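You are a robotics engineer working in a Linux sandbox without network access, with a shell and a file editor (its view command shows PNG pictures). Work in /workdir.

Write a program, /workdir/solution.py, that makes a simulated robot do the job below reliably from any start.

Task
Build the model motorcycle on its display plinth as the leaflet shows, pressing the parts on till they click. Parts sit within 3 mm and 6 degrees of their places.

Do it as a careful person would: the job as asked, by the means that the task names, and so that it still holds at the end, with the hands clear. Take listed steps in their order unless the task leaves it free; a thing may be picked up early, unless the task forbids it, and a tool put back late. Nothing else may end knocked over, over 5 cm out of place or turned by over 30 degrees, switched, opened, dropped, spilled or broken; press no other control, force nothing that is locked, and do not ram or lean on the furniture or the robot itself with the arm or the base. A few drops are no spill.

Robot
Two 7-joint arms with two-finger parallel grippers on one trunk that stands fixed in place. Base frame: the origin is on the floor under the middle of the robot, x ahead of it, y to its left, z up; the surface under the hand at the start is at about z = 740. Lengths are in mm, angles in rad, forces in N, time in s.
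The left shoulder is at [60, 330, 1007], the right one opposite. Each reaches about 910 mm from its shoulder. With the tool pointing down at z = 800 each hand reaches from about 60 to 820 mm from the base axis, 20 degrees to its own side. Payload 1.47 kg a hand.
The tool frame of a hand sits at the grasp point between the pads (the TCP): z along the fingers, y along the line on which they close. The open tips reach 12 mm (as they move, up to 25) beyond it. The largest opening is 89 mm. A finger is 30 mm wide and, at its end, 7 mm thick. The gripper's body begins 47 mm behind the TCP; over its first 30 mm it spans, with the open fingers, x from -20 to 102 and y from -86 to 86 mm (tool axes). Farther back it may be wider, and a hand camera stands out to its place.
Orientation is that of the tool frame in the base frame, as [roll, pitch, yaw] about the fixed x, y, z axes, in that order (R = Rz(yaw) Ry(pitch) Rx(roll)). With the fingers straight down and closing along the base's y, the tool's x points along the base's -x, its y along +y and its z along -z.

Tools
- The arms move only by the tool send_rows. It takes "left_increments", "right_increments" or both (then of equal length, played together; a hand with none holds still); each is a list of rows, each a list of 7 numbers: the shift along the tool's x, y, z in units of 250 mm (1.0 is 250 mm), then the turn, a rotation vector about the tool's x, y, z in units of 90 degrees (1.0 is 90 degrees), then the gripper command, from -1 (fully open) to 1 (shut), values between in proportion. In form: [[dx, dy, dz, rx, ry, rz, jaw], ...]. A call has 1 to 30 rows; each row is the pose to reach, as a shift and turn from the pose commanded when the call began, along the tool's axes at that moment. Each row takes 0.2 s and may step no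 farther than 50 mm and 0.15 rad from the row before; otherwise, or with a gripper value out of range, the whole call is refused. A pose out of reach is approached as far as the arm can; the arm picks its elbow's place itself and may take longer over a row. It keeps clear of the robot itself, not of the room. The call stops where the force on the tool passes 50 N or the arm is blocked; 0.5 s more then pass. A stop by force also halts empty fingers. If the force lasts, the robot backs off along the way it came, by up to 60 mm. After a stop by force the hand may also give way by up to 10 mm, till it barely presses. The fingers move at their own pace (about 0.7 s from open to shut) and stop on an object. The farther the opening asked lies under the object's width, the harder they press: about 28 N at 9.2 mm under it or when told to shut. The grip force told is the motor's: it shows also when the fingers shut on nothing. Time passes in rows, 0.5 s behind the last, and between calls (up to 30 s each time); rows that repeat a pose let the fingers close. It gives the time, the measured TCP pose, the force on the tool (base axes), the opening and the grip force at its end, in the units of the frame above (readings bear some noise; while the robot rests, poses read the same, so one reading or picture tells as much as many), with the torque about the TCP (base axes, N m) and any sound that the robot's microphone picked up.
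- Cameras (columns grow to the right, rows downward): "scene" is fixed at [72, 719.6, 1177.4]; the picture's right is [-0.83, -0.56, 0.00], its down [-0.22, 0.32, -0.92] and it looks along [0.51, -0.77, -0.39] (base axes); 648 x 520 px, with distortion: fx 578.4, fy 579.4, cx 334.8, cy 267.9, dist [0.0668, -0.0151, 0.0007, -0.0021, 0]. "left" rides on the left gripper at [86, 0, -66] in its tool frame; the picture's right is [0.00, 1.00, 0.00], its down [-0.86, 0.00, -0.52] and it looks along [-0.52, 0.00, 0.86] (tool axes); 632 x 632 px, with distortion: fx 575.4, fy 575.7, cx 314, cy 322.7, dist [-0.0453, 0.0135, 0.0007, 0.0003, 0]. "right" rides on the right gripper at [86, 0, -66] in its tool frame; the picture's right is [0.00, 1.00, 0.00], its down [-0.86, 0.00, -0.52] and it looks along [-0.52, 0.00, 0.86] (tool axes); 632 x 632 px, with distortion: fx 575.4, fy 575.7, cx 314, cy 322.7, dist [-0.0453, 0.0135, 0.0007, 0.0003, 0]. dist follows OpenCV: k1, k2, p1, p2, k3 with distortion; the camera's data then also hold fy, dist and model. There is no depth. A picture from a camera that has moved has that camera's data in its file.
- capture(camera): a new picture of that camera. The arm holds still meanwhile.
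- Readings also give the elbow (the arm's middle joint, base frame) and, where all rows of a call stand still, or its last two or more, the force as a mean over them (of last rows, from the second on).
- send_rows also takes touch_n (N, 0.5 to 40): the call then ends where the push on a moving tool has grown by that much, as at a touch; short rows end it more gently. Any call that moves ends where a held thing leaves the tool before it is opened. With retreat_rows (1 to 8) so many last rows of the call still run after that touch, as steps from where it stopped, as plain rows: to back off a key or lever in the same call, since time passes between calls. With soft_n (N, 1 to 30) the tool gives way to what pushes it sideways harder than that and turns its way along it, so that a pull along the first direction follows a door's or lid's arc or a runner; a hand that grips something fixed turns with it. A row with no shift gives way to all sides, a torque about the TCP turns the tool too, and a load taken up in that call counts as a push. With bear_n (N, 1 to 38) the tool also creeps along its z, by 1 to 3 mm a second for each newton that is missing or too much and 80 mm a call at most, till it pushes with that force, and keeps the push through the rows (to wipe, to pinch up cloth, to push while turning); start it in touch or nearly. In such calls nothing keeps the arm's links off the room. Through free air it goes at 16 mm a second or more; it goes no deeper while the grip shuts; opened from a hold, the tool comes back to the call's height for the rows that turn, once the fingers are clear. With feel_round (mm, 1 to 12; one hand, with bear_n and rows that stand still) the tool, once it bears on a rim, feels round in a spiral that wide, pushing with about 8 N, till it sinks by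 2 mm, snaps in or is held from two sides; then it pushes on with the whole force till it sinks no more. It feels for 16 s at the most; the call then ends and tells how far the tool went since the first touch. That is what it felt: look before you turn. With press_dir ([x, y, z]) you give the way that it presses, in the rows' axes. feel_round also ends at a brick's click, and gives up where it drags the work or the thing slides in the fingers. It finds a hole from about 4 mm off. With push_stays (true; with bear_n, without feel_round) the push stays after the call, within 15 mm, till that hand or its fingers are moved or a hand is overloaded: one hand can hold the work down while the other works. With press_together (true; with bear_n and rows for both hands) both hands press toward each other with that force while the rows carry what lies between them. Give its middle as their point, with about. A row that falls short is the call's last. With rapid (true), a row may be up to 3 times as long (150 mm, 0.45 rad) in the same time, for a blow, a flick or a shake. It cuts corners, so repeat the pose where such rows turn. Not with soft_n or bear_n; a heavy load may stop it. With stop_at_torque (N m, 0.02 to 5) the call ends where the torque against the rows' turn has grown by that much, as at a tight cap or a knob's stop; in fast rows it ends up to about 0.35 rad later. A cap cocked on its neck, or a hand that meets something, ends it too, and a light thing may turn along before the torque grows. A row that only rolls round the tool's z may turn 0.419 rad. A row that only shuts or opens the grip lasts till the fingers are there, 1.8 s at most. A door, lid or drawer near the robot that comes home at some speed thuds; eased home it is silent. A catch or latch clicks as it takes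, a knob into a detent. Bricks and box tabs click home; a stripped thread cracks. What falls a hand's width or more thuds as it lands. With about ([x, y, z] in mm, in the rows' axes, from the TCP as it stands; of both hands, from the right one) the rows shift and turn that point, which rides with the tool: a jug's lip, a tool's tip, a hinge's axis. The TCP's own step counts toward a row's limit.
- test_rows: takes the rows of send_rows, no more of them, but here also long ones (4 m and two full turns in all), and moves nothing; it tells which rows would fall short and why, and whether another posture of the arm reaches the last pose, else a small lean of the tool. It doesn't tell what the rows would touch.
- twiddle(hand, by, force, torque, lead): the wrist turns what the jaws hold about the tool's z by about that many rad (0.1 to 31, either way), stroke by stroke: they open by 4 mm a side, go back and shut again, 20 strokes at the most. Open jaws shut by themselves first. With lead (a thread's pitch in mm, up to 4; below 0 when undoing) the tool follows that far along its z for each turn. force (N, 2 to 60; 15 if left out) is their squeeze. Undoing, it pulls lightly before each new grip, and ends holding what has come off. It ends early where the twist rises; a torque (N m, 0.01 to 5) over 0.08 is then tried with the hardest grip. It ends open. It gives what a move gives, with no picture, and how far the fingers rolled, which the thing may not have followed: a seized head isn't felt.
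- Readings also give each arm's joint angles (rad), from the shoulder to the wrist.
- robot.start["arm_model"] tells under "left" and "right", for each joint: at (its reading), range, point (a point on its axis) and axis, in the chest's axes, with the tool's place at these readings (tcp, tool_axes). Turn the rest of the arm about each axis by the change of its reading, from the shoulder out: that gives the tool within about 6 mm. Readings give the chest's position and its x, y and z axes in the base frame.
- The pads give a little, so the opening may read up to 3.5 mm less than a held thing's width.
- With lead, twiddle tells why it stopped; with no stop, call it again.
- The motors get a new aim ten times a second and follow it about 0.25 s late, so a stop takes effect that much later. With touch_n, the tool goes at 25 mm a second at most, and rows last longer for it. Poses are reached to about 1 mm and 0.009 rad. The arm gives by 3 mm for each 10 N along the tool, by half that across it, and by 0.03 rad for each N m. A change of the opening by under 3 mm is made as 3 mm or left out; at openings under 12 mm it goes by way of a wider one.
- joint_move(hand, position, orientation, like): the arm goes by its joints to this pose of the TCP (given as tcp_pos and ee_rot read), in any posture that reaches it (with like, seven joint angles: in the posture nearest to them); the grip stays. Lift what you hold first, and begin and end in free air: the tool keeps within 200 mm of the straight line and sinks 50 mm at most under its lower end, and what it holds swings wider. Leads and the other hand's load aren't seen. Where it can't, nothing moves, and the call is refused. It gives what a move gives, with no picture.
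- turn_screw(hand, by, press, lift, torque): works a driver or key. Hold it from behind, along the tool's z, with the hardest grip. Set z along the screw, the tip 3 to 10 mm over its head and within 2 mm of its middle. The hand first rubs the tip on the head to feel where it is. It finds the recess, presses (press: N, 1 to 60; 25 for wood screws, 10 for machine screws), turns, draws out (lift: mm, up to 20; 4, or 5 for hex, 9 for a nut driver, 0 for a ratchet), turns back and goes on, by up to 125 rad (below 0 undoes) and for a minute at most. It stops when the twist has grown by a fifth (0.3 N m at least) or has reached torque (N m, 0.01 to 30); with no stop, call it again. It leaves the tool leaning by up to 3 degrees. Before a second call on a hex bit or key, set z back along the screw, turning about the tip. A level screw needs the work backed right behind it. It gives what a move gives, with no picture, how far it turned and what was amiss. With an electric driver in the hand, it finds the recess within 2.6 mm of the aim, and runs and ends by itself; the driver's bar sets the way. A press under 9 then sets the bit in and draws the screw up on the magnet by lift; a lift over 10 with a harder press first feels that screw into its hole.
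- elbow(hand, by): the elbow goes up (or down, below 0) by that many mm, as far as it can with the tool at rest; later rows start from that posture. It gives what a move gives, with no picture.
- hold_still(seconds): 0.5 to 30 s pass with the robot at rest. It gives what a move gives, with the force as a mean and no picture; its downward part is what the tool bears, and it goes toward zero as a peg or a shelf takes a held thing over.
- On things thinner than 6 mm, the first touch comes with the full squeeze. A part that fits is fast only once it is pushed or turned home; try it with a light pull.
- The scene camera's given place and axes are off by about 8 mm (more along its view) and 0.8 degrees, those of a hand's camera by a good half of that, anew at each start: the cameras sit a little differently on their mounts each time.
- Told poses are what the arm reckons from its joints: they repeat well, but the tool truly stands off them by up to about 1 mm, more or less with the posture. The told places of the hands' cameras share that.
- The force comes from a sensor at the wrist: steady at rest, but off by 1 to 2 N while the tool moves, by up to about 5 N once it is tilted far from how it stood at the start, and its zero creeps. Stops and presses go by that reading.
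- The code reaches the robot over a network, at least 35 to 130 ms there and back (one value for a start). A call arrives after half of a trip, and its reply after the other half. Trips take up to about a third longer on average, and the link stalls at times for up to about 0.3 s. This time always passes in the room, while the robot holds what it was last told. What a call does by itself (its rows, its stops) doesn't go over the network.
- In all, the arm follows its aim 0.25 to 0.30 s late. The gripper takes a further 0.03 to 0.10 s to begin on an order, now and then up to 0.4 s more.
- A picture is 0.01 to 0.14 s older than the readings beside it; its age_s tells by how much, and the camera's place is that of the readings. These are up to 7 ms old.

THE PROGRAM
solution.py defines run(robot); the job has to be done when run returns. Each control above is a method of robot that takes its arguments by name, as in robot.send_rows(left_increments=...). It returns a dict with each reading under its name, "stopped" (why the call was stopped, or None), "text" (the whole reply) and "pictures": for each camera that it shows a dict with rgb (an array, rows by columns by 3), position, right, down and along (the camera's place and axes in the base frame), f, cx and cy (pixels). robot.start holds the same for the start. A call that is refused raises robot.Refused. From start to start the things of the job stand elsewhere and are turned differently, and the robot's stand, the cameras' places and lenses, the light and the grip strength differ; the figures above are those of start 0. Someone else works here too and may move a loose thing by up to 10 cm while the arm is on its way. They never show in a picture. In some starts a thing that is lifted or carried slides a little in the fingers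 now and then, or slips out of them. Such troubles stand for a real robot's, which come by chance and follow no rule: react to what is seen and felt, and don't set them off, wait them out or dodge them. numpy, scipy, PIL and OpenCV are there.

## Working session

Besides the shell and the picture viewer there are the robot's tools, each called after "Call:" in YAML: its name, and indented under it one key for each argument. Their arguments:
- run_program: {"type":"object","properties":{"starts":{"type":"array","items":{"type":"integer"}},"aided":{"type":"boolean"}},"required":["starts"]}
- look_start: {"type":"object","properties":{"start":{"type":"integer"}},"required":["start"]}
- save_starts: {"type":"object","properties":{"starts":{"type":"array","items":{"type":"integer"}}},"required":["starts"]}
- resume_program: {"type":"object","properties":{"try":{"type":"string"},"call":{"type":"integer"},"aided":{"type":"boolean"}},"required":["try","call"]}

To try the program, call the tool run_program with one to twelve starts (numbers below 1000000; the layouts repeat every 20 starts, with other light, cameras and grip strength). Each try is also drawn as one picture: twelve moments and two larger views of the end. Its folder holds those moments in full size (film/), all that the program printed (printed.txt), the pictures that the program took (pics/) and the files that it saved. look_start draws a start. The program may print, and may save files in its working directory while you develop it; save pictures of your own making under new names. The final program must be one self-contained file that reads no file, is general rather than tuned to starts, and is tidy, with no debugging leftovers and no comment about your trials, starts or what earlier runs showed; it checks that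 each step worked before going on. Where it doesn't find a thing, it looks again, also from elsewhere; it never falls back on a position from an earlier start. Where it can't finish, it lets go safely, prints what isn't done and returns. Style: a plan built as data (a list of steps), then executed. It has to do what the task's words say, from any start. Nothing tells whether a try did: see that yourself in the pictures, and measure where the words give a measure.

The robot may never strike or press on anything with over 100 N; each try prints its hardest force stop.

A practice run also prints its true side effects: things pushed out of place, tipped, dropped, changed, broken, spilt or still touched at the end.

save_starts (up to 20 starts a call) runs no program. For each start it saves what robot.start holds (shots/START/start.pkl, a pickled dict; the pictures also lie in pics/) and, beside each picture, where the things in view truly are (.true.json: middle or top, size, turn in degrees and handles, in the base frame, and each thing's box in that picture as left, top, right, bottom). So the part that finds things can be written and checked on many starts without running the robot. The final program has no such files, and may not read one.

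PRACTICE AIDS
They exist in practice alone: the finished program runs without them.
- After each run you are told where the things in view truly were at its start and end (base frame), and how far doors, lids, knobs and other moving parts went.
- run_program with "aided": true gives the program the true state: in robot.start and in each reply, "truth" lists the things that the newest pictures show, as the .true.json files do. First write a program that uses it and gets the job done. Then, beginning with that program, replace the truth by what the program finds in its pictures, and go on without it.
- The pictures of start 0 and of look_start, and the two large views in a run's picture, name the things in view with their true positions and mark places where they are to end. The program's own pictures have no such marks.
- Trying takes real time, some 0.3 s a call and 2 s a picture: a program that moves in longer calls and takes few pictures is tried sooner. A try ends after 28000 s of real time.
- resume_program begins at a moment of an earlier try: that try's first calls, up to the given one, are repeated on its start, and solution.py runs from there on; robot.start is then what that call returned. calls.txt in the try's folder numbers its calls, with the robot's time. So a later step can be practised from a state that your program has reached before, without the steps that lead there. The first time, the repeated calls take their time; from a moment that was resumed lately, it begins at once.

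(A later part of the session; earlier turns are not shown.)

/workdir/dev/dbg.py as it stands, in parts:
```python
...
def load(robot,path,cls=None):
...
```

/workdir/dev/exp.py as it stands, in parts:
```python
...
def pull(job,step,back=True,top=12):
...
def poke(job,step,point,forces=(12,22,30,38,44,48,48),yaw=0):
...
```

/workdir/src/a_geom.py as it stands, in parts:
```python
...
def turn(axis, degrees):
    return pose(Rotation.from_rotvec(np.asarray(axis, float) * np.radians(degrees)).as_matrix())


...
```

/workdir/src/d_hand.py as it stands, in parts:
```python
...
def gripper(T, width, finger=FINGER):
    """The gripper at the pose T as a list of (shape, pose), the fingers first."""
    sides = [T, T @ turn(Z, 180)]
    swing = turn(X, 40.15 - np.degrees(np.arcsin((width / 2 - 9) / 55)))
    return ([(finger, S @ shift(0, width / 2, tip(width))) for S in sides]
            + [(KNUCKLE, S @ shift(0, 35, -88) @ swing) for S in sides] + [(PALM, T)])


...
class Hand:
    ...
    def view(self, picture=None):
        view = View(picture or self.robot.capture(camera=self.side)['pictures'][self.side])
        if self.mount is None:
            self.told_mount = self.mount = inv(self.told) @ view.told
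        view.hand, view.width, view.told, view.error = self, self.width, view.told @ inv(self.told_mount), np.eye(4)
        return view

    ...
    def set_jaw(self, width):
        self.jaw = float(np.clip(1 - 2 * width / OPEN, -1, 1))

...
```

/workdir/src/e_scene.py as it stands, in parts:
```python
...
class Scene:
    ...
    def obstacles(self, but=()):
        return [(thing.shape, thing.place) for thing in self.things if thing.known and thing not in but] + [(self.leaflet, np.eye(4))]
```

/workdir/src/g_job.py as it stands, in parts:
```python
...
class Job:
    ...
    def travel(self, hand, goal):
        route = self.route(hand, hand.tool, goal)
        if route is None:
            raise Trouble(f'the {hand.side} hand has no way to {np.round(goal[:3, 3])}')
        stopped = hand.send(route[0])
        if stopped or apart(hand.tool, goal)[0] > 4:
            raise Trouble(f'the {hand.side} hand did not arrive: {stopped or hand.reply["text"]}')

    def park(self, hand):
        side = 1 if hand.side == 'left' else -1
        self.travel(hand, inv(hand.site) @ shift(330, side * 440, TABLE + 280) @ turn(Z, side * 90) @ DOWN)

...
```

Call:
resume_program:
  try: "009_start1"
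  call: 486

```text
start 1: the program ran to its end; ended at 820 s after 65 calls; force stops 0; side effects: none; picture: runs/011_start1/film.png
truly, at the start (base frame, mm): wide wheel middle [598.0, 208.0, 799.0], turned -86.0 degrees; narrow wheel middle [643.0, -430.0, 799.0], turned -86.0 degrees; finned cylinder middle [464.0, -307.0, 765.0], turned -86.0 degrees; finned cylinder middle [402.0, -311.0, 765.0], turned -86.0 degrees; pillion pad middle [392.0, 154.0, 752.0], turned -86.0 degrees; leather pannier middle [322.0, 244.0, 764.0], turned -86.0 degrees; leather pannier middle [329.0, 150.0, 764.0], turned -86.0 degrees; main frame middle [430.0, -12.0, 796.0], turned -86.0 degrees; engine block middle [449.0, -218.0, 771.0], turned -86.0 degrees; twin exhaust middle [348.0, -38.0, 778.0], turned -86.0 degrees; frame backbone middle [499.0, -458.0, 785.0], turned -86.0 degrees; rear fender middle [483.0, 205.0, 776.0], turned -86.0 degrees; painted tank middle [362.0, -213.0, 760.0], turned -86.0 degrees; rider saddle middle [385.0, 253.0, 752.0], turned -86.0 degrees; front fork middle [572.0, -465.0, 807.0], turned -86.0 degrees; round headlamp middle [395.0, -397.0, 771.0], turned -86.0 degrees
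truly, at the end (base frame, mm): wide wheel middle [554.0, 20.0, 815.0], turned -86.0 degrees; narrow wheel middle [572.0, -251.0, 815.0], turned -86.0 degrees; finned cylinder middle [562.0, -103.0, 844.0], turned -88.0 degrees; finned cylinder middle [565.0, -148.0, 844.0], turned -88.0 degrees; pillion pad middle [554.0, 11.0, 884.0], turned -86.0 degrees; leather pannier middle [513.0, 21.0, 846.0], turned -86.0 degrees; leather pannier middle [593.0, 27.0, 846.0], turned -85.0 degrees; main frame middle [558.0, -86.0, 833.0], turned -86.0 degrees; engine block middle [563.0, -108.0, 813.0], turned -86.0 degrees; twin exhaust middle [530.0, -75.0, 820.0], turned -86.0 degrees; frame backbone middle [564.0, -126.0, 887.0], turned -86.0 degrees; rear fender middle [553.0, 18.0, 854.0], turned -86.0 degrees; painted tank middle [565.0, -138.0, 899.0], turned -86.0 degrees; rider saddle middle [558.0, -50.0, 872.0], turned -86.0 degrees; front fork middle [572.0, -240.0, 866.0], turned -86.0 degrees; round headlamp middle [571.0, -228.0, 904.0], turned -87.0 degrees
F [-5.59 -6.94 38.25] M [-0.07  0.18 -0.13] 0.0
  press 48 [ 2.16 -3.45  5.43 -1.74 -1.72  0.01] F [-4.97 -7.38 40.7 ] M [-0.15  0.13 -0.09] 0.0
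##### poke lamp right
   call 519 send_rows {'touch_n': 4} {'stopped': 'stopped in row 3 (right hand): the force on the tool changed by as much as '}
touch [ 0.34 -0.12 -1.16  0.01  0.19 -0.06]
  press 12 [-0.36 -0.16 -0.26 -0.35  0.19  0.06] F [ 1.52 -0.04  4.48] M [-0.16  0.08  0.  ] 0.0
  press 22 [-1.07  0.09  0.84 -0.58 -0.04  0.11] F [ 2.93 -0.3  11.75] M [-0.25  0.06  0.01] 0.0
  press 30 [-1.37  0.07  1.34 -0.98 -0.16  0.11] F [ 4.82 -0.6  20.56] M [-0.31  0.04  0.01] 0.0
   call 524 send_rows {} {'heard': 'snap'}
  press 38 [-1.38  0.17  2.54 -1.26 -0.16  0.11] F [ 4.55 -1.13 27.35] M [-0.36  0.02 -0.01] 0.0
##### poke saddle right
   call 529 send_rows {'touch_n': 4} {'stopped': 'stopped in row 3 (right hand): the force on the tool changed by as much as '}
touch [ 0.35  0.09 -0.43  0.01 -0.04  0.11]
  press 12 [ 0.45  0.2  -0.03 -0.18  0.19  0.11] F [-0.17 -0.6   4.96] M [0.03 0.09 0.  ] 0.0
  press 22 [ 1.15  0.14  1.17 -0.46  0.36 -0.  ] F [-0.21  0.03 10.53] M [0.05 0.05 0.01] 0.0
  press 30 [ 1.15  0.24  1.47 -0.75  0.42  0.  ] F [ 1.61 -1.43 19.74] M [0.06 0.07 0.  ] 0.0
  press 38 [ 1.03  0.44  1.77 -1.09  0.53  0.12] F [ 2.87 -1.53 27.04] M [0.04 0.08 0.01] 0.0
  press 44 [ 0.74  0.32  2.07 -1.38  0.64  0.12] F [ 4.19 -2.19 34.93] M [0.03 0.11 0.  ] 0.0
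  press 48 [ 0.75  0.12  2.17 -1.67  0.76  0.18] F [ 4.07 -1.36 40.79] M [0.   0.07 0.  ] 0.0
  press 48 [ 0.86  0.02  2.17 -1.78  0.87  0.13] F [ 3.41 -1.41 43.57] M [-0.03  0.08  0.  ] 0.0
##### poke tank right
   call 542 send_rows {'touch_n': 4} {'stopped': 'stopped in row 4 (right hand): the force on the tool changed by as much as '}
touch [ 0.62  0.17 -0.69 -0.06 -0.04 -0.29]
  press 12 [ 0.43 -0.04 -0.29 -0.29 -0.04 -0.23] F [-0.43  0.82  4.78] M [-0.11  0.06  0.02] 0.0
  press 22 [ 0.42  0.16  0.11 -0.46 -0.21 -0.18] F [ 1.09 -0.74 13.23] M [-0.25  0.08  0.02] 0.0
  press 30 [ 0.34 -0.15  1.11 -0.86 -0.44 -0.12] F [ 2.32 -0.12 19.84] M [-0.38  0.04  0.02] 0.0
  press 38 [ 1.23  0.01  1.41 -1.15 -0.44 -0.18] F [ 1.72 -0.94 27.64] M [-0.52  0.05  0.  ] 0.0
  press 44 [ 1.33  0.02  1.51 -1.49 -0.56 -0.07] F [ 2.49 -1.59 35.33] M [-0.62  0.06  0.  ] 0.0
  press 48 [ 1.34 -0.08  1.51 -1.78 -0.67 -0.07] F [ 2.55 -1.36 41.4 ] M [-0.62  0.07 -0.01] 0.0
  press 48 [ 1.44 -0.08  1.51 -1.78 -0.73 -0.07] F [ 3.34 -2.41 44.97] M [-0.72  0.08 -0.03] 0.0
```

```bash
cd /workdir; head -20 runs/011_start1/printed.txt | sed -E 's/ M \[[^]]*\]//; s/ +/ /g' | cut -c1-150; cat > solution.py <<'E'
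import sys; sys.path.insert(0,'/workdir/dev')
from exp import *
def run(robot):
    job=load(robot,'/workdir/runs/009_start1/st_front cylinder.pkl'); S={s.name:s for s in PLAN}
    poke(job,S['front cylinder'],(0,0,39))
    poke(job,S['rear cylinder'],(0,0,39))
    pull(job,S['front cylinder'])
    pull(job,S['rear cylinder'])
    pull(job,S['frame'],top=16)
E
```

```text
##### poke pillion pad left
 call 490 send_rows {'touch_n': 4} {'stopped': 'stopped in row 3 (left hand): the force on the tool changed by as much as w'}
touch [-0.09 0.12 -0. -0.42 0.11 -0.26]
 press 12 [ 0.74 -0.23 1.2 -0.54 0.12 -0.37] F [-0.73 0.25 3.43] 0.0
 press 22 [ 1.12 -0.01 2.1 -0.94 0. -0.26] F [-1.95 -1.39 10.5 ] 0.0
 press 30 [ 1.11 0.19 2.3 -1.22 0. -0.26] F [-3.12 -2.26 16.94] 0.0
 press 38 [ 1.21 0.2 2.4 -1.63 -0.17 -0.26] F [-2.14 -1.34 24.09] 0.0
 press 44 [ 1.3 0.4 2.6 -1.97 -0.28 -0.2 ] F [-2.67 -2.74 31.41] 0.0
 press 48 [ 1.2 0.3 2.5 -2.31 -0.34 -0.2 ] F [-3.29 -2.6 36.89] 0.0
 press 48 [ 1.3 0.4 2.5 -2.31 -0.57 -0.21] F [-2.24 -2.18 40.16] 0.0
##### poke right pannier left
 call 503 send_rows {'touch_n': 4} {'stopped': 'stopped in row 4 (left hand): the force on the tool changed by as much as w'}
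touch [ 0.14 0.13 1.03 -0.14 -0.12 -0.08]
 press 12 [ 0.57 -0.34 2.33 -0.25 -0.17 -0.2 ] F [-1.12 -0.62 3.98] 0.0
 press 22 [ 1.35 -0.09 3.23 -0.42 -0.4 -0.2 ] F [-3.52 -2.58 10.61] 0.0
 press 30 [ 1.48 -0.49 3.63 -0.77 -0.8 -0.09] F [-4.59 -3.14 17.85] 0.0
 press 38 [ 1.32 -1.2 4.23 -1.05 -0.97 -0.09] F [-5.14 -5.23 26.31] 0.0
 press 44 [ 1.56 -1.88 4.63 -1.34 -1.2 0.02] F [-5.71 -6.29 32.93] 0.0
 press 48 [ 1.6 -2.58 5.13 -1.57 -1.49 0.01] F [-5.59 -6.94 38.25] 0.0
 press 48 [ 2.16 -3.45 5.43 -1.74 -1.72 0.01] F [-4.97 -7.38 40.7 ] 0.0
```

Call:
resume_program:
  try: "009_start1"
  call: 161

```text
start 1: the program ran to its end; ended at 417 s after 106 calls; force stops 0; side effects: none; picture: runs/012_start1/film.png
truly, at the start (base frame, mm): wide wheel middle [598.0, 208.0, 799.0], turned -86.0 degrees; narrow wheel middle [643.0, -430.0, 799.0], turned -86.0 degrees; finned cylinder middle [464.0, -307.0, 765.0], turned -86.0 degrees; finned cylinder middle [402.0, -311.0, 765.0], turned -86.0 degrees; pillion pad middle [392.0, 154.0, 752.0], turned -86.0 degrees; leather pannier middle [322.0, 244.0, 764.0], turned -86.0 degrees; leather pannier middle [329.0, 150.0, 764.0], turned -86.0 degrees; main frame middle [430.0, -12.0, 796.0], turned -86.0 degrees; engine block middle [449.0, -218.0, 771.0], turned -86.0 degrees; twin exhaust middle [348.0, -38.0, 778.0], turned -86.0 degrees; frame backbone middle [499.0, -458.0, 785.0], turned -86.0 degrees; rear fender middle [483.0, 205.0, 776.0], turned -86.0 degrees; painted tank middle [362.0, -213.0, 760.0], turned -86.0 degrees; rider saddle middle [385.0, 253.0, 752.0], turned -86.0 degrees; front fork middle [572.0, -465.0, 807.0], turned -86.0 degrees; round headlamp middle [395.0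, -397.0, 771.0], turned -86.0 degrees
truly, at the end (base frame, mm): wide wheel middle [551.0, 20.0, 815.0], turned -86.0 degrees; narrow wheel middle [643.0, -430.0, 799.0], turned -86.0 degrees; finned cylinder middle [560.0, -103.0, 843.0], turned -87.0 degrees; finned cylinder middle [563.0, -147.0, 843.0], turned -83.0 degrees; pillion pad middle [392.0, 154.0, 752.0], turned -86.0 degrees; leather pannier middle [323.0, 244.0, 764.0], turned -86.0 degrees; leather pannier middle [329.0, 149.0, 764.0], turned -86.0 degrees; main frame middle [556.0, -86.0, 832.0], turned -86.0 degrees; engine block middle [561.0, -107.0, 812.0], turned -86.0 degrees; twin exhaust middle [349.0, -38.0, 778.0], turned -86.0 degrees; frame backbone middle [500.0, -458.0, 785.0], turned -86.0 degrees; rear fender middle [484.0, 204.0, 776.0], turned -86.0 degrees; painted tank middle [363.0, -213.0, 760.0], turned -86.0 degrees; rider saddle middle [385.0, 253.0, 752.0], turned -86.0 degrees; front fork middle [573.0, -465.0, 807.0], turned -86.0 degrees; round headlamp middle [395.0, -397.0, 771.0], turned -86.0 degrees
4 -0.18 -0.31] F [-2.33 -1.41  4.53] M [0.06 0.07 0.  ] 0.0
  press 22 [-0.26  0.62 -0.2   0.04 -0.18 -0.31] F [-6.97 -4.31 10.7 ] M [ 0.17  0.17 -0.03] 0.0
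  press 30 [-0.32  0.62 -0.06 -0.37 -0.41 -0.31] F [-9.41 -5.31 17.62] M [ 0.19  0.18 -0.05] 0.0
  press 38 [-0.55  0.6   0.14 -0.61 -0.3  -0.2 ] F [-12.03  -6.8   24.03] M [0.21 0.29 0.07] 0.0
  press 44 [-0.7   0.58  0.31 -1.04 -0.35 -0.26] F [-14.59  -6.73  30.03] M [0.26 0.27 0.03] 0.0
  press 48 [-0.88  0.57  0.39 -1.2  -0.47 -0.1 ] F [-16.8   -7.71  35.1 ] M [0.3  0.29 0.01] 0.0
  press 48 [-1.04  0.66  0.56 -1.37 -0.64 -0.1 ] F [-17.28  -7.95  38.51] M [0.3  0.32 0.  ] 0.0
##### pull front cylinder right
pull [(1.1, 0.0), (2.4, -0.0), (2.4, 0.1), (3.1, 0.0)]
   call 201 send_rows {'touch_n': 4} {'stopped': 'stopped in row 3 (right hand): the force on the tool changed by as much as '}
  press 12 0.08 F [ 2.35 -1.63  5.98] M [-0.09  0.2   0.1 ] 26.8
  press 22 -0.18 F [ 4.95 -2.21 13.21] M [-0.11  0.31  0.14] 26.8
  press 30 -0.43 F [ 8.22 -4.7  22.67] M [-0.11  0.32  0.13] 26.8
  press 36 -0.6 F [10.62 -6.83 28.86] M [-0.11  0.29  0.03] 26.8
  press 42 -3.33 F [10.96 -4.07 28.78] M [-0.07  0.25  0.09] 26.5
  press 42 -5.73 F [10.03 -0.12 28.96] M [-0.06  0.17  0.08] 26.5
##### pull rear cylinder left
pull [(0.0, -0.6), (0.4, -0.9), (1.4, -0.8), (2.7, -1.2)]
   call 223 send_rows {'touch_n': 4} {'stopped': 'stopped in row 3 (left hand): the force on the tool changed by as much as w'}
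  press 12 -0.71 F [-1.6   0.9   4.15] M [ 0.07  0.11 -0.03] 26.5
  press 22 -0.93 F [-6.67 -2.35 11.43] M [ 0.14  0.29 -0.12] 26.5
  press 30 -1.01 F [-8.58 -2.61 17.34] M [ 0.18  0.29 -0.1 ] 26.5
  press 36 -1.18 F [-11.72  -4.54  23.72] M [ 0.16  0.29 -0.09] 26.5
  press 42 -3.36 F [-13.78  -5.6   27.34] M [ 0.13  0.23 -0.06] 26.5
  press 42 -5.22 F [-12.66  -3.37  28.46] M [ 0.11  0.26 -0.09] 26.5
##### pull frame right
pull [(-0.1, 0.1), (-0.1, 0.1), (0.0, -1.0), (0.2, -2.3), (0.5, -4.8), (1.8, -6.4), (2.6, -7.4), (3.9, -7.7), (4.5, -7.6), (5.3, -7.7), (6.5, -7.6), (7.1, -7.7), (8.1, -7.7), (9.2, -7.7), (9.8, -7.7), (10.5, -7.7)]
  press 12 -0.1 F [-1.32 -2.03  3.85] M [-0.35  0.19 -0.01] 47.6
  press 22 -0.2 F [ 0.71 -3.43 11.36] M [-0.36  0.34  0.  ] 47.6
  press 30 -0.2 F [ 1.45 -5.72 20.46] M [-0.37  0.52 -0.02] 47.6
  press 36 -0.4 F [ 1.42 -4.34 25.58] M [-0.24  0.53  0.  ] 47.6
  press 42 -7.6 F [-0.23 -0.2  21.85] M [-0.03  0.45 -0.11] 47.6
  press 42 -9.5 F [-0.25 -0.95 26.8 ] M [-0.01  0.44 -0.13] 48.1
```

```bash
cd /workdir; cat >> dev/exp.py <<'E'
def side(job,hand,point,dist,lean=50,yaw=90,tag=''):
    R=turn(Z,yaw)@turn(Y,-lean)@DOWN
    T=job.aim(hand,np.array(point,float),dist,R); print(tag,T[:3,3],'gap',gap(gripper(T,OPEN),job.scene.obstacles()))
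    hand.set_jaw(OPEN); job.travel(hand,T); v=hand.view(); cv2.imwrite(f'side_{tag}.png',v.rgb[::-1,::-1,::-1]); return v
E
cat > solution.py <<'E'
import sys; sys.path.insert(0,'/workdir/dev')
from exp import *
def run(robot):
    job=load(robot,'/workdir/runs/009_start1/st_pillion pad.pkl'); L,R=job.hands
    job.park(L)
    for tag,p,d,lean in (('pad',(-127,-16,131),190,57),('pannier',(-140,-50,82),170,55),('frame',(20,-30,40),190,44),('cyl',(10,-14,82),180,52),('lamp',(100,-10,145),180,57),('saddle',(-40,-20,125),180,57)):
        try: side(job,R,p,d,lean,tag=tag)
        except Trouble as e: print(e)
E
```

```text
(no output)
```

Call:
resume_program:
  try: "009_start1"
  call: 486

```text
start 1: the program ran to its end; ended at 746 s after 15 calls; force stops 0; side effects: none; picture: runs/013_start1/film.png
truly, at the start (base frame, mm): wide wheel middle [598.0, 208.0, 799.0], turned -86.0 degrees; narrow wheel middle [643.0, -430.0, 799.0], turned -86.0 degrees; finned cylinder middle [464.0, -307.0, 765.0], turned -86.0 degrees; finned cylinder middle [402.0, -311.0, 765.0], turned -86.0 degrees; pillion pad middle [392.0, 154.0, 752.0], turned -86.0 degrees; leather pannier middle [322.0, 244.0, 764.0], turned -86.0 degrees; leather pannier middle [329.0, 150.0, 764.0], turned -86.0 degrees; main frame middle [430.0, -12.0, 796.0], turned -86.0 degrees; engine block middle [449.0, -218.0, 771.0], turned -86.0 degrees; twin exhaust middle [348.0, -38.0, 778.0], turned -86.0 degrees; frame backbone middle [499.0, -458.0, 785.0], turned -86.0 degrees; rear fender middle [483.0, 205.0, 776.0], turned -86.0 degrees; painted tank middle [362.0, -213.0, 760.0], turned -86.0 degrees; rider saddle middle [385.0, 253.0, 752.0], turned -86.0 degrees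; front fork middle [572.0, -465.0, 807.0], turned -86.0 degrees; round headlamp middle [395.0, -397.0, 771.0], turned -86.0 degrees
truly, at the end (base frame, mm): wide wheel middle [552.0, 20.0, 815.0], turned -86.0 degrees; narrow wheel middle [571.0, -251.0, 815.0], turned -86.0 degrees; finned cylinder middle [561.0, -103.0, 844.0], turned -88.0 degrees; finned cylinder middle [564.0, -148.0, 844.0], turned -89.0 degrees; pillion pad middle [555.0, 11.0, 884.0], turned -86.0 degrees; leather pannier middle [514.0, 22.0, 846.0], turned -87.0 degrees; leather pannier middle [593.0, 26.0, 846.0], turned -86.0 degrees; main frame middle [557.0, -86.0, 833.0], turned -87.0 degrees; engine block middle [562.0, -107.0, 813.0], turned -86.0 degrees; twin exhaust middle [530.0, -75.0, 820.0], turned -86.0 degrees; frame backbone middle [563.0, -126.0, 887.0], turned -86.0 degrees; rear fender middle [554.0, 19.0, 854.0], turned -87.0 degrees; painted tank middle [563.0, -137.0, 899.0], turned -86.0 degrees; rider saddle middle [558.0, -50.0, 872.0], turned -86.0 degrees; front fork middle [570.0, -240.0, 866.0], turned -86.0 degrees; round headlamp middle [569.0, -228.0, 905.0], turned -87.0 degrees
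pad [-124.09 -102.88  169.75] gap 15
pannier [-137.25 -115.52  122.43] gap 15
frame [  22.91 -105.94   97.3 ] gap 15
cyl [ 12.83 -87.24 126.99] gap 15
lamp [102.83 -86.89 183.43] gap 4.770929003194804
saddle [-37.17 -96.89 163.43] gap 15
```

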